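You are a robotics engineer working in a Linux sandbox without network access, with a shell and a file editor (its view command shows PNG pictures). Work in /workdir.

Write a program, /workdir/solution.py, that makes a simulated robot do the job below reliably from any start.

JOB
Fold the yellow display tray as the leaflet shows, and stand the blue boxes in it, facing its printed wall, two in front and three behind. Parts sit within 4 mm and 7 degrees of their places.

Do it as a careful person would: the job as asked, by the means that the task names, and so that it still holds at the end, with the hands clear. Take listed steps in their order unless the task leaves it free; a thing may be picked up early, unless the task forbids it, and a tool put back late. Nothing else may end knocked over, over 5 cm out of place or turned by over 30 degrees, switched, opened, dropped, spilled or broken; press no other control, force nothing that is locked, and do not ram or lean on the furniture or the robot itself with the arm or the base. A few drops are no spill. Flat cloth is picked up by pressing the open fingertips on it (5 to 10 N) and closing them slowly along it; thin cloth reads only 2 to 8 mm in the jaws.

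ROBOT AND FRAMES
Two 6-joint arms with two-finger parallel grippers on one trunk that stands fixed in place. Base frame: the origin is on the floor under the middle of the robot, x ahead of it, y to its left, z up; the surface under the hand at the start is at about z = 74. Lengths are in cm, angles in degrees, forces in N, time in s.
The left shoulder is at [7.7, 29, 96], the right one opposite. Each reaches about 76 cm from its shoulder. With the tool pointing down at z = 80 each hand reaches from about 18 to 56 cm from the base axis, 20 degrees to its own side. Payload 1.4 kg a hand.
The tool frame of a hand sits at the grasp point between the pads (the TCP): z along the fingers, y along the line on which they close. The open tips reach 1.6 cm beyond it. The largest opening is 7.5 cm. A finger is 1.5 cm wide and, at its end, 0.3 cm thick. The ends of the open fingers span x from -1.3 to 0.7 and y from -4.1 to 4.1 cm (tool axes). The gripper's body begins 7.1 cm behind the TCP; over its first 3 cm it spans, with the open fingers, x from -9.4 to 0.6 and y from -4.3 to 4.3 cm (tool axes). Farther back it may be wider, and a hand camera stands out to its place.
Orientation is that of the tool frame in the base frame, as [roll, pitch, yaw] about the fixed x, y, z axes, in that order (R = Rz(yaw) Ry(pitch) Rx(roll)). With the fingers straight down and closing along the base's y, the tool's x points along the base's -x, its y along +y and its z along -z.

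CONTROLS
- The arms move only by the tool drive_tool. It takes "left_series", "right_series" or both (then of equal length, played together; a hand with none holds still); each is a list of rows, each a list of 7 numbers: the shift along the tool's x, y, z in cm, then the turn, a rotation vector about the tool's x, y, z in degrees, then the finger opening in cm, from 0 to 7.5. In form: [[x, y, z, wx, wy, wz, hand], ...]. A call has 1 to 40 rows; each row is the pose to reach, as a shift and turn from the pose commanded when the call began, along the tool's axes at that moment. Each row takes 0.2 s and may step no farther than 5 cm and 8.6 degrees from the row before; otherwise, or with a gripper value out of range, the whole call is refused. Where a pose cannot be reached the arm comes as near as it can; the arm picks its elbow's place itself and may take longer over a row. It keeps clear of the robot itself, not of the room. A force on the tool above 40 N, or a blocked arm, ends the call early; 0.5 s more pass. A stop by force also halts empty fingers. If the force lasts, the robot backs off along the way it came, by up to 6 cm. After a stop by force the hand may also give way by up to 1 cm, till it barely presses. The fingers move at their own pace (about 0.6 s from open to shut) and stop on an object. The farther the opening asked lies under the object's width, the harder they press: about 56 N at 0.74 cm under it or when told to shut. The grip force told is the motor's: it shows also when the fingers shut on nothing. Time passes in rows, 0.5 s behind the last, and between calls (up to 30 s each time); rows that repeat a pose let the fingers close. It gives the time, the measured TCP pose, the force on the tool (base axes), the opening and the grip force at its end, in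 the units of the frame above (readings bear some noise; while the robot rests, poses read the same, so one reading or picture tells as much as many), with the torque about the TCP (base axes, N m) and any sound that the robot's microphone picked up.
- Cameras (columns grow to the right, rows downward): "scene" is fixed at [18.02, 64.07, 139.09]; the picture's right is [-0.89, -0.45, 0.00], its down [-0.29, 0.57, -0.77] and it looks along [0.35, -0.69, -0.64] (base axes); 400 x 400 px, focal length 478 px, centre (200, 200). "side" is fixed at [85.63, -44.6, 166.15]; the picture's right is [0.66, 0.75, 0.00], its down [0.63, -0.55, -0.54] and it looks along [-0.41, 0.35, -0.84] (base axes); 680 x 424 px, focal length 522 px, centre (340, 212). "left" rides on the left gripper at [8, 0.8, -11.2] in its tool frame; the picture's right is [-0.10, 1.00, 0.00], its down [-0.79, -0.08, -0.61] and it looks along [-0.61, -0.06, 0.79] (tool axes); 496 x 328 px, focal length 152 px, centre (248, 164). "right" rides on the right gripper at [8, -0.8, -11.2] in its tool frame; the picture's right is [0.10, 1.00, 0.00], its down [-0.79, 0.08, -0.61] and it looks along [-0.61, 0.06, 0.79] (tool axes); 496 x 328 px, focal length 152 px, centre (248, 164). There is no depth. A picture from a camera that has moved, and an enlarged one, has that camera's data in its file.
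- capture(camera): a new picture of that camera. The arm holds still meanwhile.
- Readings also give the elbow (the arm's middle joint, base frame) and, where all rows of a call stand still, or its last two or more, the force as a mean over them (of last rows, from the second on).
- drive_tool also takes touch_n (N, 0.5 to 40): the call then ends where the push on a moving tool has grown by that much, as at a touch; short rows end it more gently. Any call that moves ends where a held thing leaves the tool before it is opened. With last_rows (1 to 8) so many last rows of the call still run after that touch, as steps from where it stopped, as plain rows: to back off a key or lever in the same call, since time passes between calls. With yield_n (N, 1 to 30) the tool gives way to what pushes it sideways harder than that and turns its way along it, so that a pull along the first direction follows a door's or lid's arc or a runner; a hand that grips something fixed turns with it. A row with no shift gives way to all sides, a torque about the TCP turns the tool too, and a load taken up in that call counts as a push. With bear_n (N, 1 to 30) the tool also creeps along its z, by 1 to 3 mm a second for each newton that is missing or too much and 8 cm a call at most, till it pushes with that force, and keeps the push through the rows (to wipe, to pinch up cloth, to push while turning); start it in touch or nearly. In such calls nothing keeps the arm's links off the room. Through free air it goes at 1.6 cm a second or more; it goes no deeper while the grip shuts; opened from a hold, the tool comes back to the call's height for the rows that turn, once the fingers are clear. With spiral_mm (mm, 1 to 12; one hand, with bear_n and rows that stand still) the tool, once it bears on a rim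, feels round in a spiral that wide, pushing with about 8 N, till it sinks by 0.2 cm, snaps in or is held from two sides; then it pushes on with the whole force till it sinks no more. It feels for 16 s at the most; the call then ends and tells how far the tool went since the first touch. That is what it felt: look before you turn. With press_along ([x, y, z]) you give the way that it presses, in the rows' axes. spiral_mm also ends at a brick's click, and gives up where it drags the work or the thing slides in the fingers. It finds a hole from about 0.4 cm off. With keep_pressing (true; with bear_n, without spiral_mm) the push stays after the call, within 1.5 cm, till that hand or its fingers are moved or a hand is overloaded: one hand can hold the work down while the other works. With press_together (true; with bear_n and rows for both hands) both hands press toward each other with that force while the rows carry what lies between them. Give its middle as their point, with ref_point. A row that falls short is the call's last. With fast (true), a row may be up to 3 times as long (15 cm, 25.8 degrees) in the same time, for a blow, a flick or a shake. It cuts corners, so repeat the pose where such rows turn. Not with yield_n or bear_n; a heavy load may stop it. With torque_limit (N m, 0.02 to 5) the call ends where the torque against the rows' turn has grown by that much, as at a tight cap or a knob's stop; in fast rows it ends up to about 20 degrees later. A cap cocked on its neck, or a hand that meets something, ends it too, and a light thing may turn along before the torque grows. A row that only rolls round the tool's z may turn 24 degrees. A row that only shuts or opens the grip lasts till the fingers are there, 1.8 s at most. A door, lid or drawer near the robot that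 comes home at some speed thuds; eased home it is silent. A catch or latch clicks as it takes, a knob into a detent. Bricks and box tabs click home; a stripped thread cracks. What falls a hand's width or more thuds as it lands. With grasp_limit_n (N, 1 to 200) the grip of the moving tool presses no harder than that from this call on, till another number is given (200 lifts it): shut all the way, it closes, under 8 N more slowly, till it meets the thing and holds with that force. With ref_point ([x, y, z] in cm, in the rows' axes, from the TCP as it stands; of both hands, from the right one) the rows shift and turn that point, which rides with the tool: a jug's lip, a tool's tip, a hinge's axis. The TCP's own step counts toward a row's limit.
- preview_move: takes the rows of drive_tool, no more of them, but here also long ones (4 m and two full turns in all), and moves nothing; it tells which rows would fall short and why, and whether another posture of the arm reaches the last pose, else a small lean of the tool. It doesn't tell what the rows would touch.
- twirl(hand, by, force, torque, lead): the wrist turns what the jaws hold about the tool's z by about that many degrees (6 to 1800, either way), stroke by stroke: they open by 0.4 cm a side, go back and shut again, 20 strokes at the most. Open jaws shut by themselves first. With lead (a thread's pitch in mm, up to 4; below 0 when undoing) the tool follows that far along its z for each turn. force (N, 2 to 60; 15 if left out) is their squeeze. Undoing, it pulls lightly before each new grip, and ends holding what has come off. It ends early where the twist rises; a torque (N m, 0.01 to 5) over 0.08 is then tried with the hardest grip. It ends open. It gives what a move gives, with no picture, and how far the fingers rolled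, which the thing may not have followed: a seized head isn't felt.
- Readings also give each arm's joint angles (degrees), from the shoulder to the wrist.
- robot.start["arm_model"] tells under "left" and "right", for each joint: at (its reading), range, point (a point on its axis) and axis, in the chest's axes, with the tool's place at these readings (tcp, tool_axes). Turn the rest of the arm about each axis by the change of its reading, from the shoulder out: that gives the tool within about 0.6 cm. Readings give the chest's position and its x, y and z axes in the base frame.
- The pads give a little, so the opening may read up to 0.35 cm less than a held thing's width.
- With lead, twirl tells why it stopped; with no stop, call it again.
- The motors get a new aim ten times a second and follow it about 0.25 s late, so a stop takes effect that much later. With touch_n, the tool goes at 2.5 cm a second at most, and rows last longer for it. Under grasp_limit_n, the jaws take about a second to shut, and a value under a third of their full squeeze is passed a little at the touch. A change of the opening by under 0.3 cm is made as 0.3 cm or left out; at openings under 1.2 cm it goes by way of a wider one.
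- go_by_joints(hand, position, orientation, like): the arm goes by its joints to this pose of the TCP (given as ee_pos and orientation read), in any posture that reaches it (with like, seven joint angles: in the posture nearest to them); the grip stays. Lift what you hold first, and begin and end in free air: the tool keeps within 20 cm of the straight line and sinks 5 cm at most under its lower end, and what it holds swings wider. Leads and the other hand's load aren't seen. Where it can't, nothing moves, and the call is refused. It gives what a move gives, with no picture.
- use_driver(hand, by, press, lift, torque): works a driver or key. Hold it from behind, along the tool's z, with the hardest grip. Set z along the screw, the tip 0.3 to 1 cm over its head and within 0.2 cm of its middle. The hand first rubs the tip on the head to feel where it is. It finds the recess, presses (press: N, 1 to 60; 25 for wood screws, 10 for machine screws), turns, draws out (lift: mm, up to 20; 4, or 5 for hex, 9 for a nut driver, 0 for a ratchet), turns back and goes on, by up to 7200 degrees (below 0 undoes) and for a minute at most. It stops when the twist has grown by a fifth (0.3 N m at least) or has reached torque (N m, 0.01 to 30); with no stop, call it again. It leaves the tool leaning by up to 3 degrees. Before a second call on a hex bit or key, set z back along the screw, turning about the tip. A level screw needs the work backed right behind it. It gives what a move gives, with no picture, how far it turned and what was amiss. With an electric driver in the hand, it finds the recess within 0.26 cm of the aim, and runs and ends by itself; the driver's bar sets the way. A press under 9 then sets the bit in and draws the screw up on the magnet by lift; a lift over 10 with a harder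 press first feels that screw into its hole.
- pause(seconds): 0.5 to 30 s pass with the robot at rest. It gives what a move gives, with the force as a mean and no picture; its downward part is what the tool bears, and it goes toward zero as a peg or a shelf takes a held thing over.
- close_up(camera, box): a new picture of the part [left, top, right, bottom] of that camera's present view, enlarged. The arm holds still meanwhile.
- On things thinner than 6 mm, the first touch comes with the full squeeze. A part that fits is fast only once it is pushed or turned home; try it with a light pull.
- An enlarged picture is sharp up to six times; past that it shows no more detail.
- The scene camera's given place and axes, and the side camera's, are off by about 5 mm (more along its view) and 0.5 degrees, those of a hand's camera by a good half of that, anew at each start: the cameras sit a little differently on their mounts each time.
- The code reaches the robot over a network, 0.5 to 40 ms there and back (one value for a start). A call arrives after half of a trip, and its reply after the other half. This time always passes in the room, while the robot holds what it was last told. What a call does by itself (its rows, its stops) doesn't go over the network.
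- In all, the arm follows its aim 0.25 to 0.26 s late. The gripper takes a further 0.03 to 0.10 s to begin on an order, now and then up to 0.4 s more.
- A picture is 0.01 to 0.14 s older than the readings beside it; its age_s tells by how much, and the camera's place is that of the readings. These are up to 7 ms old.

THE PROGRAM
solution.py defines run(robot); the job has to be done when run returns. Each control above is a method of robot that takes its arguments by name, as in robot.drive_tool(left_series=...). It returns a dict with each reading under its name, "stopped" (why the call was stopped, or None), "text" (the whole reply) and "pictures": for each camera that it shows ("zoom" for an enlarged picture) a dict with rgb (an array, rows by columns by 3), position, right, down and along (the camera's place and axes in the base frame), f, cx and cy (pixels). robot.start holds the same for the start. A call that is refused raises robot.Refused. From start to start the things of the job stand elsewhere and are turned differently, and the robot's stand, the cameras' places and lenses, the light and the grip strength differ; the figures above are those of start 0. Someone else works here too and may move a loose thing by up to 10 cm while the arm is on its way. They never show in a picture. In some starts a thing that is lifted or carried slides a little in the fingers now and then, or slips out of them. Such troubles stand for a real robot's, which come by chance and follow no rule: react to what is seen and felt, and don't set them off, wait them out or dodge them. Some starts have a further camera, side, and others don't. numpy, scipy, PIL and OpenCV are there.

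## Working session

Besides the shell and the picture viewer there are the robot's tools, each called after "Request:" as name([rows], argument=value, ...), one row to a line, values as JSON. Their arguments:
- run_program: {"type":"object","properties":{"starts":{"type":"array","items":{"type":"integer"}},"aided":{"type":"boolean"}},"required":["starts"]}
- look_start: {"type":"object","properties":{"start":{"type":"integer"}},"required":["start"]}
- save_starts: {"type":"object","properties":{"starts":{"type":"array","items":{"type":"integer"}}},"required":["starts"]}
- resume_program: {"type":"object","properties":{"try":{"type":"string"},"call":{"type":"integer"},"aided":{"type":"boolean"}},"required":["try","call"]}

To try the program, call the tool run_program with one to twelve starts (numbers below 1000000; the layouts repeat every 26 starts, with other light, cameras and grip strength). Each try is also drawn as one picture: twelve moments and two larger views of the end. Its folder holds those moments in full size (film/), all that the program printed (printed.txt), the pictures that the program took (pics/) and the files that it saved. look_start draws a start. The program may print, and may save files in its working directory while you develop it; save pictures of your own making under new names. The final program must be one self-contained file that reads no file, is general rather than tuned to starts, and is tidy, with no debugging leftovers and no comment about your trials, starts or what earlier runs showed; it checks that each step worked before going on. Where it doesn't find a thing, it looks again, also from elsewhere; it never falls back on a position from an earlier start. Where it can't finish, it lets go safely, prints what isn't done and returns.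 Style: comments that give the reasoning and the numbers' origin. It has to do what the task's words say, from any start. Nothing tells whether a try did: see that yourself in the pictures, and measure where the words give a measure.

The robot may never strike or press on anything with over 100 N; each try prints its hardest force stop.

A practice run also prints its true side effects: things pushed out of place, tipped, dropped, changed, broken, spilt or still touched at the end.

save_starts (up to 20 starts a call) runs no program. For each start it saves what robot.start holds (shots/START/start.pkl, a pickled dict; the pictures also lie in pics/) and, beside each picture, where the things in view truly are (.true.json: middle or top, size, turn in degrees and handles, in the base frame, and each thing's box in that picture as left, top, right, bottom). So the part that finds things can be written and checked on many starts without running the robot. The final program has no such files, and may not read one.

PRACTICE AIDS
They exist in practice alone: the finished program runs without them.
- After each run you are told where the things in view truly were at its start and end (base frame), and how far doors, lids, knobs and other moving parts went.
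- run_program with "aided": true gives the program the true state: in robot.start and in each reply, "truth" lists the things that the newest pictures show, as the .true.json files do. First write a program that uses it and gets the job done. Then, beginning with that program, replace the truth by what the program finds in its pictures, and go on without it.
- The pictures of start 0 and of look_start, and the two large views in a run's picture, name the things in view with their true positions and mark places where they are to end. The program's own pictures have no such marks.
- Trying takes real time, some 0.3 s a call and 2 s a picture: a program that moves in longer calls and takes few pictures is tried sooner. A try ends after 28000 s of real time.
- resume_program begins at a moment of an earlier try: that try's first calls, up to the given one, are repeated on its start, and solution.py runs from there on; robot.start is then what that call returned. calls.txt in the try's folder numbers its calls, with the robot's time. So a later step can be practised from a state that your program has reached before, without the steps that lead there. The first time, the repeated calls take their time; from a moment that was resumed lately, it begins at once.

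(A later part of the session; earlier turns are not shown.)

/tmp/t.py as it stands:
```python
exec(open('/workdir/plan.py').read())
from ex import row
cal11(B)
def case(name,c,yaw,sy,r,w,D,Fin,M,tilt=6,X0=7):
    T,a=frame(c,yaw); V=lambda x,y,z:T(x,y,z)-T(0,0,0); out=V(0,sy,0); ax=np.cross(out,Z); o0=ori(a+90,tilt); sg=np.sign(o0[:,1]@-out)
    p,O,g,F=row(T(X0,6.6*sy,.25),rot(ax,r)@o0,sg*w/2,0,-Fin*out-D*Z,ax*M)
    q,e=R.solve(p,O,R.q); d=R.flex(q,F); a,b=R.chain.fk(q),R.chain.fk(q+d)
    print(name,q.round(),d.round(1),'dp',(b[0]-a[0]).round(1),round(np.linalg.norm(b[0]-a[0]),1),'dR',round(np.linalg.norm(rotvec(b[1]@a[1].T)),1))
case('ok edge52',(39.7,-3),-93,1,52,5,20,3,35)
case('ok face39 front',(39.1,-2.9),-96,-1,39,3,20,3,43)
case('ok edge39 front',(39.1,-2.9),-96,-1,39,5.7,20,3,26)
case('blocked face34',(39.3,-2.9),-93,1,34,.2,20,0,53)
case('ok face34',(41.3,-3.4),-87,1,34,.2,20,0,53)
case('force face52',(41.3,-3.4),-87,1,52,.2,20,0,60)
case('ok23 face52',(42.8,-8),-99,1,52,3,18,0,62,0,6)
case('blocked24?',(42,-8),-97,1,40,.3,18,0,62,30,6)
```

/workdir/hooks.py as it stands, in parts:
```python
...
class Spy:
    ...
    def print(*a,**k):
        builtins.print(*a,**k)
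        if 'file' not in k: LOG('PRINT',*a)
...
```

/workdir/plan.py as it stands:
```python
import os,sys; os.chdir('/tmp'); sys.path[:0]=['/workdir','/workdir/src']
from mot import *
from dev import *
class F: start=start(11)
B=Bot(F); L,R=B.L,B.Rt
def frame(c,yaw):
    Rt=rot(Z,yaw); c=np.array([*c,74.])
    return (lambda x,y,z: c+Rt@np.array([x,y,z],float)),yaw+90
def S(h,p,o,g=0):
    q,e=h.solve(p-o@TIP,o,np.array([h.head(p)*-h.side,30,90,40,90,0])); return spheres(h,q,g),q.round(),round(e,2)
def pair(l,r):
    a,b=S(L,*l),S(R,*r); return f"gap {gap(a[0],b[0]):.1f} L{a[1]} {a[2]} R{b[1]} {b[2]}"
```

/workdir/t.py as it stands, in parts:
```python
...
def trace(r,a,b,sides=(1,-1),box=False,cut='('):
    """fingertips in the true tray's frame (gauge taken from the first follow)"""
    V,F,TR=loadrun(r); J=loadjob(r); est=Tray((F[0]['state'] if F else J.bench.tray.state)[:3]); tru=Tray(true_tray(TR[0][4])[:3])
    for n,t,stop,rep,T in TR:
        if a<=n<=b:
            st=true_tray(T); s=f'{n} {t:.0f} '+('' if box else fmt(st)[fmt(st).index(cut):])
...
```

```bash
cd /workdir && export OMP_NUM_THREADS=1 OPENBLAS_NUM_THREADS=1 && python3 lg.py 076_start13 b | cut -c1-170 | head -120
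```

```text
== 076_start13
401 v75 m [6.49 2.74] -0.0 r4.9 true [6.52 2.62] 0.5
401 carry [38.1 -7.7 4.3 y-98 r4.9]
403 v76 m [6.36 2.83] 0.0 r5.8 true [6.52 2.63] 0.5
423 v78 m [6.68 3.16] -0.7 r6.7 true [6.67 3.04] -0.2
423 carry [28.8 29.5 4.1 y-1 r5.4]
447 settle 0.15 7 [0.03 -0.26 0.21] -> [0.23 -0.28 0.55]
455 settle 0.08 7 [0.17 -0.37 0.32] -> [0.27 -0.12 0.53]
459 v81 m [6.71 3.09] -0.7 r7.3 true [6.66 3.05] -0.2
459 v81 m [0.47 3.05] 0.1 r7.1 true [0.49 3.01] -0.2
459 carry [39.2 -1.7 4.3 y-98 r7.1]
461 v82 m [0.4 3.13] -0.2 r8.1 true [0.49 3.01] -0.2
483 v84 m [6.71 3.08] -0.3 r8.3 true [6.66 3.04] -0.2
483 v84 m [0.29 2.95] -0.4 r9.0 true [0.21 2.86] -0.2
483 carry [39.2 -1.4 4.3 y-99 r9.0]
485 v85 m [0.27 3.04] -0.6 r10.0 true [0.21 2.86] -0.2
506 v87 m [6.7 3.09] -0.5 r9.3 true [6.66 3.04] -0.2
506 v87 m [0.04 2.94] 1.0 r11.0 true [-0. 2.92] 0.8
506 carry [57.5 32.6 4.1 y2 r5.7]
516 settle 0.25 7 [-0.1 0.22 -0.47] -> [-0.24 -0.06 -0.66]
535 settle 0.08 7 [0.23 -0.34 0.25] -> [0.08 -0.06 -0.17]
539 v90 m [6.62 3.04] -0.6 r10.3 true [6.66 3.04] -0.2
539 v90 m [-6.37 2.92] -0.7 r7.5 true [-6.38 2.95] -0.2
539 v90 m [0. 2.89] 0.8 r11.9 true [-0. 2.92] 0.8
539 carry [40.1 5.2 4.3 y-99 r7.5]
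541 v91 m [-6.36 3.06] -0.5 r8.5 true [-6.38 2.95] -0.2
563 v93 m [6.65 3.03] -0.6 r11.2 true [6.66 3.04] -0.2
563 v93 m [-6.61 2.83] 0.3 r9.2 true [-6.66 2.81] 0.8
563 v93 m [0.02 2.9 ] 0.9 r12.7 true [-0. 2.92] 0.8
563 carry [51.4 -36.6 4.1 y172 r4.8]
586 v96 FAIL (36.3 -0.7 -98.5) | d [-1.3 0.3 0.5]
586 true (37.6 -1.0 -99.0) W 89 89 E - 90 - 90 R 90 88 91 L 90 90 89
595 v96 m [6.64 3.04] -0.5 r12.2 true [6.66 3.04] -0.2
595 v96 m [-6.63 2.89] 0.2 r9.7 true [-6.66 2.81] 0.8
595 v96 m [3.28 -3.33] -0.4 r6.8 true [3.39 -3.33] 0.8
595 v96 m [-0.02 2.94] 0.6 r13.0 true [-0. 2.93] 0.8
595 carry [32.5 -3.6 4.3 y-98 r6.8]
597 v101 m [3.13 -3.21] -0.6 r7.8 true [3.39 -3.33] 0.8
614 settle 0.15 7 [0.1 -0.29 -0.06] -> [0.23 -0.34 0.47]
622 settle 0.08 7 [0.24 -0.55 0.3 ] -> [-0.14 0.25 -0.24]
626 v103 m [6.67 2.98] -0.8 r13.0 true [6.66 3.04] -0.2
626 v103 m [-6.63 2.83] -0.2 r10.7 true [-6.66 2.81] 0.8
626 v103 m [3.49 -3.4 ] -0.4 r8.8 true [3.49 -3.32] -0.2
626 v103 m [0.02 2.87] 0.3 r14.0 true [-0. 2.92] 0.8
626 carry [32.5 -3.7 4.3 y-99 r8.8]
628 v104 m [3.43 -3.29] -0.2 r9.6 true [3.49 -3.31] -0.2
647 settle 0.15 7 [-0.03 -0.27 -0.16] -> [0.29 -0.54 0.65]
655 settle 0.08 7 [0.19 -0.62 0.37] -> [-0.12 0.14 -0.17]
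659 v106 FAIL (36.3 -0.7 -98.3) | d [-1.3 0.3 0.7]
659 true (37.6 -1.0 -99.0) W 89 89 E - 90 - 90 R 90 88 91 L 90 90 89
669 v106 m [6.66 2.99] -0.6 r14.0 true [6.66 3.04] -0.2
669 v106 m [-6.62 2.82] 0.2 r11.6 true [-6.66 2.81] 0.8
669 v106 m [3.5 -3.24] -0.6 r10.4 true [3.48 -3.22] -0.2
669 v106 m [0.04 2.87] 0.8 r14.7 true [-0. 2.93] 0.8
669 carry [33.3 -44.2 4.1 y153 r1.5]
678 v112 held right w3.6 t1 [-0.02 -0. 1.39] err [0.24 -0.24 0.21] true tilt 7
694 settle 0.08 7 [-0.11 -0.07 0.2 ] -> [0.3 -0.2 -0.03]
698 v113 FAIL (36.3 -0.7 -98.4) | d [-1.3 0.2 0.6]
698 true (37.6 -0.9 -99.0) W 89 89 E - 90 - 90 R 90 88 91 L 90 90 89
707 v113 m [6.63 2.96] 0.2 r13.6 true [6.67 3.05] -0.2
707 v113 m [-6.62 2.81] -0.6 r12.6 true [-6.65 2.81] 0.8
707 v113 m [2.74 -4.5 ] -11.3 r11.3 true [2.86 -4.42] -10.2
707 v113 m [0.01 2.86] 0.4 r15.7 true [0.01 2.93] 0.8
707 v113 m [-3.39 -2.45] 0.1 r3.1 true [-3.31 -2.44] 0.8
707 carry [31.5 -2.9 4.3 y-110 r11.3]
709 v118 m [2.68 -4.44] -11.2 r12.3 true [2.86 -4.42] -10.2
727 settle 0.15 7 [0.16 -0.39 -0.19] -> [0.27 -0.42 0.68]
738 v120 FAIL (36.4 -0.8 -98.2) | d [-1.1 0.1 0.8]
738 true (37.5 -0.9 -99.0) W 90 89 E - 90 - 90 R 90 88 91 L 90 90 89
748 v120 m [6.63 3.03] 0.2 r14.6 true [6.68 3.05] 0.1
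748 v120 m [-6.67 2.73] 0.5 r13.3 true [-6.56 2.86] 1.1
748 v120 m [3.61 -3.07] 0.1 r13.3 true [3.6 -3.01] 0.1
748 v120 m [0. 2.83] 1.0 r16.4 true [0.02 2.9 ] 1.1
748 v120 m [-3.34 -2.52] 0.7 r4.1 true [-3.29 -2.39] 1.1
748 carry [40.1 5.4 4.3 y-99 r13.3]
750 v125 m [-6.66 2.79] 0.6 r14.3 true [-6.56 2.86] 1.1
769 settle 0.15 7 [-0.02 -0.28 -0.17] -> [-0.17 0.12 -0.32]
781 v127 m [6.6 3.04] 0.3 r15.6 true [6.67 3.06] 0.1
781 v127 m [-6.65 2.96] -1.8 r15.0 true [-6.59 3.06] -0.9
781 v127 m [3.59 -3.07] -0.0 r14.2 true [3.59 -3.01] 0.1
781 v127 m [-0.02 2.85] 1.0 r17.4 true [0.02 2.9 ] 1.1
781 v127 m [-3.38 -2.51] 0.5 r4.9 true [-3.29 -2.39] 1.1
781 carry [32.7 -3.8 4.3 y-99 r14.2]
783 v128 m [3.56 -2.95] -0.1 r15.2 true [3.59 -3.01] 0.1
803 settle 0.08 7 [0.13 -0.27 -0.19] -> [0.18 -0.24 0.06]
807 v130 FAIL (36.3 -0.7 -99.0) | d [-1.2 0.2 0. ]
807 true (37.5 -0.9 -99.0) W 90 90 E - 90 - 90 R 90 88 91 L 90 90 89
817 v130 m [6.66 2.95] -0.4 r16.5 true [6.68 3.05] 0.1
817 v130 m [-6.54 2.92] -1.6 r16.0 true [-6.59 3.06] -0.9
817 v130 m [3.6 -2.93] 0.0 r16.2 true [3.66 -2.8 ] 0.1
817 v130 m [0.03 2.78] 1.0 r18.4 true [0.02 2.9 ] 1.1
817 v130 m [-3.32 -2.53] 0.3 r5.9 true [-3.29 -2.39] 1.1
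817 carry [32.9 -3.8 4.3 y-99 r16.2]
819 v135 m [3.61 -2.86] 0.1 r17.2 true [3.66 -2.8 ] 0.1
842 v137 FAIL (36.4 -0.7 -98.9) | d [-1.1 0.2 0.1]
842 true (37.5 -0.9 -99.0) W 90 90 E - 90 - 90 R 90 88 91 L 90 90 89
852 v137 m [6.67 2.97] -0.5 r17.5 true [6.68 3.05] 0.1
852 v137 m [-6.58 2.96] -1.8 r17.0 true [-6.59 3.06] -0.9
852 v137 m [3.5 -3.16] -1.9 r18.2 true [3.5 -3.03] -0.9
852 v137 m [0.02 2.81] 0.7 r19.3 true [0.02 2.9 ] 1.1
852 v137 m [-3.35 -2.51] 0.0 r6.9 true [-3.29 -2.39] 1.1
852 carry [34.4 3.0 4.3 y-99 r6.9]
852 carry [34.4 3.0 4.3 y-99 r6.9]
852 PRINT a box cannot be moved from where it is; looking again
868 boxes [40.2 5.3 4.3 y-100 r0.9] [34.3 3.0 4.3 y-98 r1.0] [39.1 -1.2 4.3 y-98 r0.7] [32.7 -3.7 4.3 y-100 r0.9] [38.2 -7.7 4.3 y-99 r0.6]
871 v149 FAIL (36.3 -0.7 -98.7) | d [-1.2 0.2 0.3]
871 true (37.5 -0.9 -99.0) W 90 90 E - 90 - 90 R 90 88 91 L 90 90 89
880 v149 m [-6.62 2.98] -2.1 r1.9 true [-6.59 3.06] -0.9
880 v149 m [-3.39 -2.46] 0.3 r1.9 true [-3.29 -2.39] 1.1
880 v149 m [-0.03 2.85] 0.8 r1.3 true [0.02 2.9 ] 1.1
880 v149 m [3.43 -3.09] -1.6 r1.9 true [3.5 -3.03] -0.9
880 v149 m [6.59 3.02] -0.5 r1.6 true [6.68 3.05] 0.1
880 carry [34.4 2.9 4.3 y-98 r1.9]
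880 File "solution.py", line 1905, in fill_next porter.set_aside(box, footprint([])) File "solution.py", line 1408, in set_aside if not (self.carry(box, lambda: self.wait
880 END cpu 50
```

```bash
cd /workdir && export OMP_NUM_THREADS=1 OPENBLAS_NUM_THREADS=1 && python3 lg.py 076_start14 b | cut -c1-150 | head -50;  python3 lg.py 076_start18 b | cut -c1-150 | head -50; cat t17.py
```

```text
== 076_start14
416 v77 m [6.82 2.95] -0.6 r6.7 true [6.81 2.84] -1.0
416 carry [57.5 26.6 4.1 y-4 r6.0]
438 settle 0.08 7 [0.15 -0.22 0.01] -> [0.15 -0.22 0.2 ]
442 v80 m [6.8 2.93] -0.3 r7.7 true [6.81 2.84] -1.0
442 v80 m [0.2 3.04] -0.5 r8.0 true [0.2 3.01] 0.0
442 carry [59.0 -32.0 4.1 y-96 r3.7]
442 carry [59.0 -32.0 4.1 y-96 r3.7]
450 settle 0.25 4 [-0.22 0.04 -0.58] -> [0.6 -0.01 1.58]
461 carry [52.9 -31.8 4.1 y177 r5.1]
484 settle 0.08 7 [-0.05 -0.01 0.1 ] -> [0.18 0.12 0.46]
488 v86 m [-6.64 3.23] -0.1 r5.9 true [-6.52 3.37] 0.0
488 v86 m [6.72 2.88] -0.4 r8.5 true [6.81 2.84] -1.0
488 v86 m [0.16 2.97] -0.0 r9.0 true [0.2 3.01] 0.0
488 carry [34.8 -44.0 4.1 y154 r5.4]
509 v89 m [-6.64 3.2 ] -0.1 r6.6 true [-6.52 3.37] 0.0
509 v89 m [6.72 2.84] -0.8 r9.5 true [6.81 2.84] -1.0
509 v89 m [0.16 2.94] 0.2 r9.6 true [0.2 3.01] 0.0
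509 v89 m [3.16 -3.22] 0.1 r7.2 true [3.21 -3.19] 0.0
509 carry [32.8 -4.2 4.4 y-92 r7.2]
512 v90 m [3.06 -3.05] 0.2 r8.2 true [3.21 -3.19] 0.0
536 v92 m [-6.56 3.26] -0.4 r7.4 true [-6.52 3.37] 0.0
536 v92 m [6.78 2.87] -0.9 r10.5 true [6.81 2.84] -1.0
536 v92 m [0.21 2.98] -0.4 r10.6 true [0.2 3.01] 0.0
536 v92 m [3.56 -3.21] -0.3 r9.2 true [3.51 -3.18] 0.0
536 carry [32.9 -4.4 4.4 y-93 r9.2]
538 v93 m [3.57 -3.12] -0.6 r10.2 true [3.51 -3.18] 0.0
558 v95 m [-6.62 3.24] -0.5 r8.2 true [-6.52 3.37] 0.0
558 v95 m [6.76 2.88] -0.9 r11.3 true [6.81 2.84] -1.0
558 v95 m [0.22 2.97] -0.2 r11.6 true [0.2 3.01] 0.0
558 v95 m [3.3 -3.17] 0.2 r11.2 true [3.31 -3.19] 0.0
558 carry [45.5 -44.1 4.1 y160 r4.3]
580 settle 0.08 7 [-0.09 0.01 -0.25] -> [0. 0.04 0.22]
584 v98 m [-6.65 3.22] -0.1 r8.0 true [-6.52 3.37] 0.0
584 v98 m [-3.81 -3.07] -0.1 r6.3 true [-3.8 -3.03] 0.0
584 v98 m [6.74 2.84] -0.8 r12.3 true [6.81 2.84] -1.0
584 v98 m [0.15 2.96] -0.7 r12.6 true [0.2 3.01] 0.0
584 v98 m [3.26 -3.2 ] 0.4 r12.2 true [3.31 -3.19] 0.0
584 carry [33.3 2.8 4.3 y-93 r6.3]
587 v99 m [-3.88 -2.86] -0.6 r6.8 true [-3.8 -3.03] 0.0
606 v101 m [-6.64 3.16] -0.3 r8.7 true [-6.52 3.37] 0.0
606 v101 m [-3.2 -3.36] -0.3 r7.7 true [-3.19 -3.21] -1.0
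606 v101 m [6.75 2.84] -0.3 r13.2 true [6.81 2.84] -1.0
606 v101 m [0.18 2.91] -0.0 r13.6 true [0.2 3.01] 0.0
606 v101 m [3.31 -3.22] 0.5 r13.2 true [3.31 -3.19] 0.0
606 carry [33.1 2.3 4.3 y-93 r7.7]
608 v102 m [-3.14 -3.27] -0.5 r8.5 true [-3.19 -3.21] -1.0
628 settle 0.08 7 [0.09 -0.21 -0.13] -> [-0.12 0.19 -0.07]
632 v104 m [-6.62 3.19] -0.1 r9.6 true [-6.52 3.37] 0.0
632 v104 m [-3.43 -3.21] -0.1 r9.5 true [-3.39 -3.12] 0.0
== 076_start18
414 v76 m [6.92 3.03] 0.4 r7.6 true [6.87 2.91] 0.8
414 carry [39.0 -9.4 4.3 y-94 r7.6]
417 v77 m [6.83 3.16] 0.6 r8.6 true [6.87 2.91] 0.9
442 settle 0.08 7 [0.15 0.06 0.12] -> [0.19 0.11 0.24]
446 v79 m [6.57 3.19] -0.5 r9.3 true [6.55 3.13] 0.2
446 carry [61.6 22.7 4.1 y-132 r3.9]
446 carry [61.6 22.7 4.1 y-132 r3.9]
461 carry [53.1 25.5 4.1 y-6 r5.9]
488 settle 0.08 7 [0.07 -0.24 0.14] -> [-0.19 0.23 0.16]
492 v85 m [6.59 3.17] -0.5 r10.3 true [6.55 3.13] 0.2
492 v85 m [-0.12 2.56] -1.1 r7.5 true [-0.12 2.52] -0.8
492 carry [39.0 -2.3 4.3 y-96 r7.5]
494 v86 m [-0.14 2.63] -1.3 r8.5 true [-0.12 2.52] -0.8
515 settle 0.08 7 [0.12 -0.29 -0.02] -> [0.16 0.02 -0.16]
519 v88 FAIL (36.5 -2.2 -95.1) | d [-0.5 -0.2 -0.1]
519 true (37.0 -2.0 -95.0) W 89 89 E - 90 - 90 R 90 88 91 L 90 90 89
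529 v88 m [6.71 3.15] 1.1 r9.3 true [6.66 3.03] 0.2
529 v88 m [-0.06 3.16] -1.5 r9.5 true [-0.07 3.03] -0.8
529 carry [57.9 -37.6 4.1 y-73 r3.7]
529 carry [57.9 -37.6 4.1 y-73 r3.7]
546 carry [52.9 -34.8 4.1 y174 r4.2]
565 settle 0.08 7 [0.03 0.12 0.01] -> [0.15 0.13 0.23]
569 v98 m [6.56 3.19] 0.1 r10.2 true [6.66 3.04] 0.2
569 v98 m [-7.22 3.12] -0.3 r6.2 true [-7.19 2.98] 0.2
569 v98 m [-0.07 3.2 ] -1.9 r10.5 true [-0.07 3.03] -0.8
569 carry [40.2 4.7 4.3 y-95 r6.2]
572 v99 m [-7.21 3.22] -0.3 r7.2 true [-7.19 2.99] 0.2
592 v101 FAIL (36.5 -2.2 -94.9) | d [-0.5 -0.2 0.1]
592 true (37.0 -2.0 -95.0) W 89 89 E - 90 - 90 R 90 88 91 L 90 90 89
602 v101 m [6.56 3.2 ] -0.1 r11.2 true [6.66 3.03] 0.2
602 v101 m [-6.69 2.88] 0.6 r8.2 true [-6.67 2.73] 1.2
602 v101 m [-0.1 3.19] -1.7 r11.5 true [-0.07 3.03] -0.8
602 carry [37.8 -44.2 4.1 y156 r5.8]
628 settle 0.08 7 [0.27 0.16 0.26] -> [0.06 0.16 0.31]
632 v108 m [6.61 3.11] -0.4 r11.3 true [6.66 3.04] 0.2
632 v108 m [3.37 -3.1 ] -0.5 r7.2 true [3.41 -3.18] 0.2
632 v108 m [-6.62 2.88] 0.6 r9.1 true [-6.67 2.73] 1.2
632 v108 m [-0.04 3.16] -2.1 r12.5 true [-0.07 3.03] -0.8
632 carry [49.7 -42.5 4.1 y163 r4.9]
654 v111 m [-3.39 -3.23] 0.2 r6.6 true [-3.3 -3.29] 0.2
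654 v111 m [6.56 3.11] 0.3 r12.3 true [6.66 3.04] 0.2
654 v111 m [3.34 -3.14] 0.1 r8.1 true [3.41 -3.18] 0.2
654 v111 m [-6.69 2.77] 1.0 r10.1 true [-6.67 2.73] 1.2
654 v111 m [-0.1 3.11] -1.5 r13.5 true [-0.07 3.03] -0.8
655 PRINT Done: the tray is locked and the five boxes stand in their places.
655 END cpu 41
"""every end closure of some runs: angles after each call"""
from t import *
import re
for pat in sys.argv[1:]:
  for d in sorted(glob.glob(f'runs/{pat}*')):
    r=d[5:]; VV,F,TR=pickle.load(open(d+'/views.pkl','rb')); J=loadjob(r); est=Tray(F[0]['state'][:3]); tru=Tray(true_tray(TR[0][4])[:3])
    for m in re.finditer(r'(\d+) +\d+ close_end (-?1)',open(d+'/out.txt').read()):
        n,sx=int(m[1]),int(m[2]); arm=J.bench.arms[sx]; s=[]
        for k,t,stop,rep,T in TR:
            w=rep[arm.name+'_grip_width']
            if n<k<n+18 and (abs(w-4.6)<.1 or abs(w-3.75)<.1 or .5<w<1.4 and len(s)<7):
                st=true_tray(T); arm.sense*=0; arm.read(rep); h=arm.now
                f=min((Tray(st[:3]).local(tru.point(est.local(h.p+h.R[:,1]*w/2*q)))*[sx,1,1] for q in SIDES),key=lambda p:p[0])
                s.append('/'.join('-' if np.isnan(a) else f'{a:.0f}' for a in st[Tray.ENDS[sx]])+(f'@{f[0]-11.5:.1f},{f[2]:.1f}' if len(s) in(3,4) else ''))
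        if len(s)>5: print(r[:3],r[9:],sx,*s[:1],*s[3:])
```

```bash
cd /workdir && export OMP_NUM_THREADS=1 OPENBLAS_NUM_THREADS=1 && python3 -c "
from t import *
trace('077_start16',364,392,sides=(-1,),cut='L')
print()
trace('078_start20',396,440,sides=(-1,),cut='L')
" | cut -c1-120; grep -v settle runs/078_start20*/out.txt | cut -c1-150 | head -40
```

```text
365 716 L -0 0 20 | [-14.4  -0.8   0.3] w0.00 F[-1  1  5] 
366 718 L -0 0 20 | [-14.8  -0.8  11.1] w0.00 F[ 0  1 -3] 
367 719 L -0 0 20 | [-6.4 -0.6 10.9] w0.00 F[-4  2  0] 
368 721 L -0 0 20 | [-6.4 -0.8  1.2] w0.00 F[ 1 -1  2] 
369 724 L 0 0 20 | [-6.7 -1.  -0.1] w0.00 F[-1  2 24] 
370 728 L 0 0 20 | [-6.7 -0.9 -0.1] w0.00 F[-1  1 25] 
371 730 L 0 0 20 | [-6.7 -0.9 -0.1] w0.00 F[ 0  1 26] 
372 738 L 0 0 - | [-6.7 -0.9 -0.1] w0.00 F[ 1  1 24] 
373 739 L 0 0 - | [-6.7 -0.9 -0.1] w0.00 F[-1  2 24] 
374 740 L 0 0 - | [-6.7 -0.9 -0.1] w0.00 F[ 1  2 25] 
375 741 L 0 0 - | [-6.7 -0.9 -0.1] w0.00 F[ 0  2 25] 
376 742 L 0 0 - | [-6.7 -0.9 -0.1] w0.00 F[ 0  1 24] 
377 744 L 0 0 - | [-6.7 -0.9 -0.1] w0.00 F[ 0  2 25] 
378 747 L 0 0 - | [-6.6 -1.  -0.1] w0.00 F[-1  1 25] 
379 749 L 0 0 - | [-6.6 -1.  -0.1] w0.00 F[ 0  1 26] 
380 749 L 0 0 - | [-6.6 -1.  -0.1] w0.00 F[ 1  2 25] 
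381 750 L 0 0 - | [-6.6 -1.  -0.1] w0.00 F[ 0  2 25] 
382 751 L 0 0 - | [-6.6 -1.  -0.1] w0.00 F[ 0  1 24] 
383 752 L 0 0 - | [-6.6 -1.  -0.1] w0.00 F[ 1  2 25] 
384 752 L 0 0 - | [-6.6 -1.  -0.1] w0.00 F[ 0  2 24] 
385 753 L 0 0 - | [-6.6 -1.  -0.1] w0.00 F[ 0  1 24] 
386 754 L 0 0 - | [-6.6 -1.  -0.1] w0.00 F[ 0  2 25] 
387 755 L 0 0 - | [-6.7 -1.  -0.1] w0.00 F[ 0  1 23] 
388 757 L 0 0 - | [-6.7 -1.  -0.1] w0.00 F[ 0  1 25] 
389 759 L 0 0 - | [-6.7 -1.  -0.1] w0.00 F[ 0  2 26] 
390 760 L 0 0 - | [-6.7 -1.  -0.1] w0.00 F[ 0  2 23] 
391 761 L 0 0 - | [-6.7 -1.  -0.1] w0.00 F[ 0  2 25] 
392 764 L 0 0 - | [-6.7 -1.  -0.1] w0.00 F[ 1  2 25] 

397 787 L 0 0 - | [-6.8 -1.  -0.1] w0.00 F[-1  0 24] 
398 788 L 0 0 - | [-6.8 -1.  -0.1] w0.00 F[ 1  0 24] 
399 792 L 0 0 - | [-6.8 -1.  -0.1] w0.00 F[ 0  0 25] 
400 794 L 0 0 - | [-6.8 -1.  -0.1] w0.00 F[ 0  0 25] 
401 798 L 0 0 - | [-6.8 -1.  -0.1] w0.00 F[-1 -1 24] 
402 800 L 0 0 - | [-6.8 -1.  -0.1] w0.00 F[ 0  0 24] 
403 803 L 0 0 - | [-6.8 -1.  -0.1] w0.00 F[ 0  1 25] 
404 805 L 0 0 34 | [-6.8 -1.  -0.1] w0.00 F[ 0  0 25] 
406 808 L 0 0 34 | [-6.8 -1.  -0.1] w0.00 F[ 1  0 24] 
408 812 L 0 0 - | [-6.8 -1.  -0.1] w0.00 F[ 0  1 24] 
409 814 L 0 0 - | [-6.8 -1.  -0.1] w0.00 F[ 0  1 24] 
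410 817 L 0 0 - | [-6.8 -1.  -0.1] w0.00 F[ 0  0 24] 
411 819 L 0 0 - | [-6.6 -0.9  0.3] w0.00 F[2 0 7] 
412 821 L 0 - - | [-7.  -1.  10.9] w0.00 F[ 0  0 -2] 
413 824 L 0 0 34 | [-24.1  -0.2  11.2] w0.00 F[ 2  0 -1] 
414 825 L 0 0 34 | [-24.2  -0.1   2.3] w0.00 F[0 0 2] 
415 833 L 40 3 41 | [-18.2  -0.    3.8] w4.61 F[0 2 0] 
416 834 L 61 3 41 | [-16.1  -0.1   4.8] w4.61 F[3 3 0] 
417 835 L 73 3 41 | [-14.8  -0.2   5.2] w4.61 F[ 3  3 -1] 
418 836 L 82 3 40 | [-13.7  -0.2   5.4] w4.61 F[0 2 0] 
419 837 L 90 16 60 | [-11.7  -0.2   5.2] w4.61 F[-1  6  4] 
420 840 L 88 12 129 | [-9.9  0.   1.7] w3.67 F[-3  1  2] 
421 843 L 91 56 123 | [-11.   -0.    1.1] w0.84 F[-2  1 -6] 
422 844 L 90 46 123 | [-10.7   0.    1.2] w1.66 F[0 0 0] stopped in row 1 (right hand): the force
423 845 L 90 42 121 | [-10.9   0.1   1.2] w2.88 F[-1  0 -1] 
424 846 L 90 42 120 | [-10.8   0.1   1.3] w2.88 F[-1  0 -2] 
425 848 L 51 26 72 | [-11.7   0.1  11.5] w2.87 F[-3  1 -2] 
426 849 L 51 26 72 | [-11.8   0.1  11.5] w2.87 F[ 0 -1 -1] 
427 850 L 51 26 72 | [-11.8   0.1  11.5] w2.87 F[ 0  0 -2] 
428 852 L 51 26 72 | [-11.8   0.1  11.5] w2.87 F[ 1  0 -2] 
429 855 L 51 26 72 | [-40.4 -10.3  18.4] w0.00 F[ 2 -1  0] 
430 857 L 51 26 72 | [-40.4 -10.3  18.4] w0.00 F[3 0 0] 
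432 859 L 51 26 72 | [-40.4 -10.3  18.4] w0.00 F[ 3  0 -1] 
434 863 L 51 - 72 | [-40.4 -10.3  18.4] w0.00 F[2 0 0] 
436 868 L 51 26 72 | [-40.4 -10.4  18.4] w0.00 F[2 0 0] 
437 870 L 51 26 72 | [-30.7  -3.2  18.1] w0.00 F[-3  1 -2] 
439 871 L 51 26 72 | [-33.5   9.8  17.4] w0.00 F[-3  0  0] 
 396     0 bend_flap 1
 407   808    v1 see  (36.3 -2.6 -95.6) W 85 88 E 89 89 83 84 R 89 89 22 L 0 0 28 | d [-0.4  0.3  0.4]
 407   808        true (36.7 -2.9 -96.0) W 88 88 E - 90 85 83 R - 89 90 L 0 0 34
 407   808 close_end -1
 422   844    STOP stopped in row 1 (right hand): the force on the tool passed its limit at 40 N (the readings are from after the stop); the commanded
 422   844 PRINT locking an end wall: stopped in row 1 (right hand): the force on the tool passed its limit at 40 N (the readings are from after the s
 422   844 LET GO
 442   876    v7 see  (36.1 -3.1 -95.1) W 85 88 E 89 89 83 84 R 89 89 22 L 49 0 99 | d [-0.4  0.3  0.9]
 442   876        true (36.5 -3.4 -96.0) W 88 88 E 90 - 86 86 R 89 90 - L 51 26 72
 442   876 boxes [65.6 -24.8 4.1 y-116 r2.6] [53.0 -33.5 4.1 y175 r5.0] [61.6 20.1 4.1 y-41 r6.0] [55.9 27.9 4.1 y-2 r5.4] [31.8 -44.0 4.1 y150 r5.0]
 446   881    v9 see  (36.0 -3.2 -95.0) W 85 88 E 89 89 83 84 R 89 89 22 L 49 0 99 | d [-0.5  0.2  1. ]
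 446   881        true (36.5 -3.4 -96.0) W 88 88 E 90 - 86 86 R 89 90 - L 51 26 72
 446   881 close_end -1
 469   925    v11 see  (36.0 -2.5 -94.8) W 85 88 E 89 89 83 84 R 89 89 22 L 54 76 24 | d [-0.4  0.8  0.2]
 469   925        true (36.4 -3.3 -95.0) W 91 89 E 90 90 - 86 R 89 91 88 L - 33 72
 469   925 close_end -1
 480   950    v13 see  (36.0 -3.1 -94.9) W 85 88 E 89 89 83 84 R 89 89 22 L 49 82 -3 | d [-0.4  0.3  0.1]
 480   950        true (36.4 -3.4 -95.0) W 91 91 E 90 90 - 88 R 89 91 88 L - 16 72
 480   950 close_end -1
 490   975 PRINT locking an end wall: stopped in row 9 (left hand): the held thing left the tool; the commanded pose is now the measured one; looking 
 490   975 LET GO
 490   975                with_room(folder.close_end, sx), 5)   File "solution.py", line 1871, in until     self.let_go()   File "solution.py", line 2
 490   975 END cpu 5
```

```bash
cd /workdir && export OMP_NUM_THREADS=1 OPENBLAS_NUM_THREADS=1 && python3 t17.py 074 075 076 077 078 | cut -c1-150
```

```text
075 10 1 44/2/22 83/2/22@0.5,7.0 91/28/38@-1.3,6.5 88/96/45 90/73/108
075 10 -1 42/2/24 82/2/24@0.6,7.1 90/20/44@-1.5,6.6 88/98/47 90/79/101
075 12 1 45/2/24 84/2/24@0.2,7.2 91/32/42@-1.7,6.4 88/93/46 90/74/107
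075 12 -1 44/3/21 81/3/21@0.6,6.9 91/22/38@-1.3,6.4 88/98/45 90/74/106
075 3 1 44/2/24 82/2/24@0.5,7.2 91/25/43@-1.6,6.6 90/96/44 90/74/107
075 3 -1 45/2/24 84/2/24@0.4,7.0 91/29/40@-1.4,6.4 88/98/46 90/75/106
075 6 1 45/3/24 83/3/24@0.3,7.2 90/29/42@-1.5,6.4 88/94/48 90/74/106
075 6 -1 44/2/25 84/2/25@0.3,7.1 91/29/44@-1.5,6.4 88/98/47 90/74/106
076 13 1 43/5/22 81/5/22@0.5,7.1 90/24/38@-1.5,6.5 88/98/41 90/74/107
076 13 -1 46/2/24 84/2/24@0.4,6.8 91/26/39@-1.3,6.3 90/76/105 90/76/105
076 14 1 44/6/36 84/6/34@0.2,7.1 91/23/56@-1.9,6.5 90/73/107 90/73/107
076 14 -1 44/3/23 84/3/23@0.2,6.9 91/25/40@-1.6,6.4 90/76/105 90/76/105
076 16 1 42/4/23 80/4/23@0.5,7.2 91/25/40@-1.7,6.5 88/92/46 90/72/108
076 18 1 46/3/27 84/3/26@0.3,7.1 91/27/46@-1.5,6.3 88/91/48 90/74/106
076 18 -1 43/2/22 83/2/22@0.3,7.0 91/24/40@-1.6,6.5 89/98/45 90/75/105
076 20 1 45/3/24 84/3/24@0.2,7.1 92/31/42@-1.6,6.4 88/89/50 90/73/107
076 20 -1 41/3/40 82/3/40@0.3,6.8 91/15/58@-1.4,6.4 88/14/127 90/59/121
077 16 1 42/4/23 81/4/23@0.3,7.2 91/25/40@-1.7,6.5 88/92/45 90/70/110
077 16 -1 42/3/23 80/3/23@0.9,6.8 91/30/40@-1.3,6.4 88/98/48 90/72/108
078 20 -1 40/3/41 82/3/40@0.3,6.8 90/16/60@-1.7,6.5 88/12/129 91/56/123
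078 20 -1 87/36/109 91/51/125@-1.0,4.0 90/58/121@-1.0,3.8 90/60/120 90/60/120
```

```bash
cd /workdir && export OMP_NUM_THREADS=1 OPENBLAS_NUM_THREADS=1 && python3 -c "
from t import *
trace('077_start16',376,392,sides=(1,),cut='R')
" | sed 's/ L [^|]*|/ |/' | cut -c1-120; grep -E "heard|close_end|press" runs/077_start16*/out.txt | cut -c1-100; python3 -c "
from t import *
trace('077_start16',412,432,sides=(-1,),cut='L')
" | cut -c1-120
```

```text
376 742 R 91 25 40 | [11.6 -0.1  5.1] w4.62 F[-4 -8  7] 
377 744 R 88 92 45 | [ 9.5 -0.1  2.5] w3.76 F[-2  0  3] 
378 747 R 90 70 110 | [10.9  0.1  2.1] w0.87 F[-2 -1 -3] 
379 749 R 90 70 109 | [11.2 -0.   4.1] w1.56 F[ 0  3 -3] 
380 749 R 90 70 109 | [11.3  0.2  4.4] w1.58 F[ 3  4 -3] 
381 750 R 90 70 109 | [11.3  0.2  4.4] w1.60 F[ 2  3 -1] 
382 751 R 90 70 109 | [11.3  0.2  4.3] w1.60 F[ 3  4 -1] 
383 752 R 90 70 109 | [11.3  0.2  4.3] w1.60 F[2 5 0] 
384 752 R 90 70 109 | [11.3  0.1  4.3] w1.60 F[4 6 0] 
385 753 R 89 70 102 | [11.3  0.1  4.2] w1.62 F[3 6 1] 
386 754 R 89 70 99 | [11.3  0.1  4.2] w1.62 F[ 3  6 -1] 
387 755 R 89 71 104 | [11.   0.   4.3] w0.95 F[-2  2  1] 
388 757 R 90 69 105 | [10.9  0.1  4.2] w0.95 F[ 0  2 11] 
389 759 R 90 69 106 | [10.8  0.   4.1] w1.07 F[-2 -1 16] 
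390 760 R 90 70 110 | [10.8  0.   4.1] w1.09 F[-3 -2 18] 
391 761 R 90 79 101 | [10.8  0.   4. ] w1.22 F[-2 -1 18] 
392 764 R 90 79 101 | [11.   0.1  4.2] w1.22 F[-1 -1  0] 
 364     0 close_end 1
 391   761    heard click, click
 401   776 close_end -1
 419   815    heard click, click
412 803 L 80 3 23 | [-14.2  -0.2   5.4] w4.61 F[ 3  1 -1] 
413 804 L 91 30 40 | [-12.1  -0.3   5.1] w4.61 F[-1  8  6] 
414 806 L 88 98 48 | [-10.3  -0.    1.8] w3.72 F[-4  2  3] 
415 809 L 90 72 108 | [-11.3   0.3   1.6] w0.87 F[-5  3 -3] 
416 811 L 90 75 104 | [-11.6   0.4   3.5] w1.56 F[ 2 -1 -2] 
417 812 L 90 75 104 | [-11.6   0.3   4.1] w1.56 F[ 1 -1 -2] 
418 813 L 90 75 105 | [-11.2   0.2   4.1] w0.87 F[-2  2  0] 
419 815 L 90 80 101 | [-11.1   0.1   4. ] w0.95 F[-2  2 10] 
420 817 L 90 80 101 | [-11.1   0.2   4.1] w0.95 F[-2  4  1] 
421 820 L 90 79 100 | [-11.8   0.3  11.4] w3.47 F[-4  2 -3] 
422 822 L 90 79 100 | [-17.4  -1.1  13.9] w0.00 F[ 2 -2  0] 
424 825 L - 79 100 | [-15.3  14.7  14. ] w0.00 F[-5  1 -1] 
426 827 L - 79 100 | [-15.4  14.7  13.9] w0.00 F[ 4 -1  0] 
428 829 L 90 79 100 | [-17.3  -1.4  13.8] w0.00 F[2 0 0] 
```

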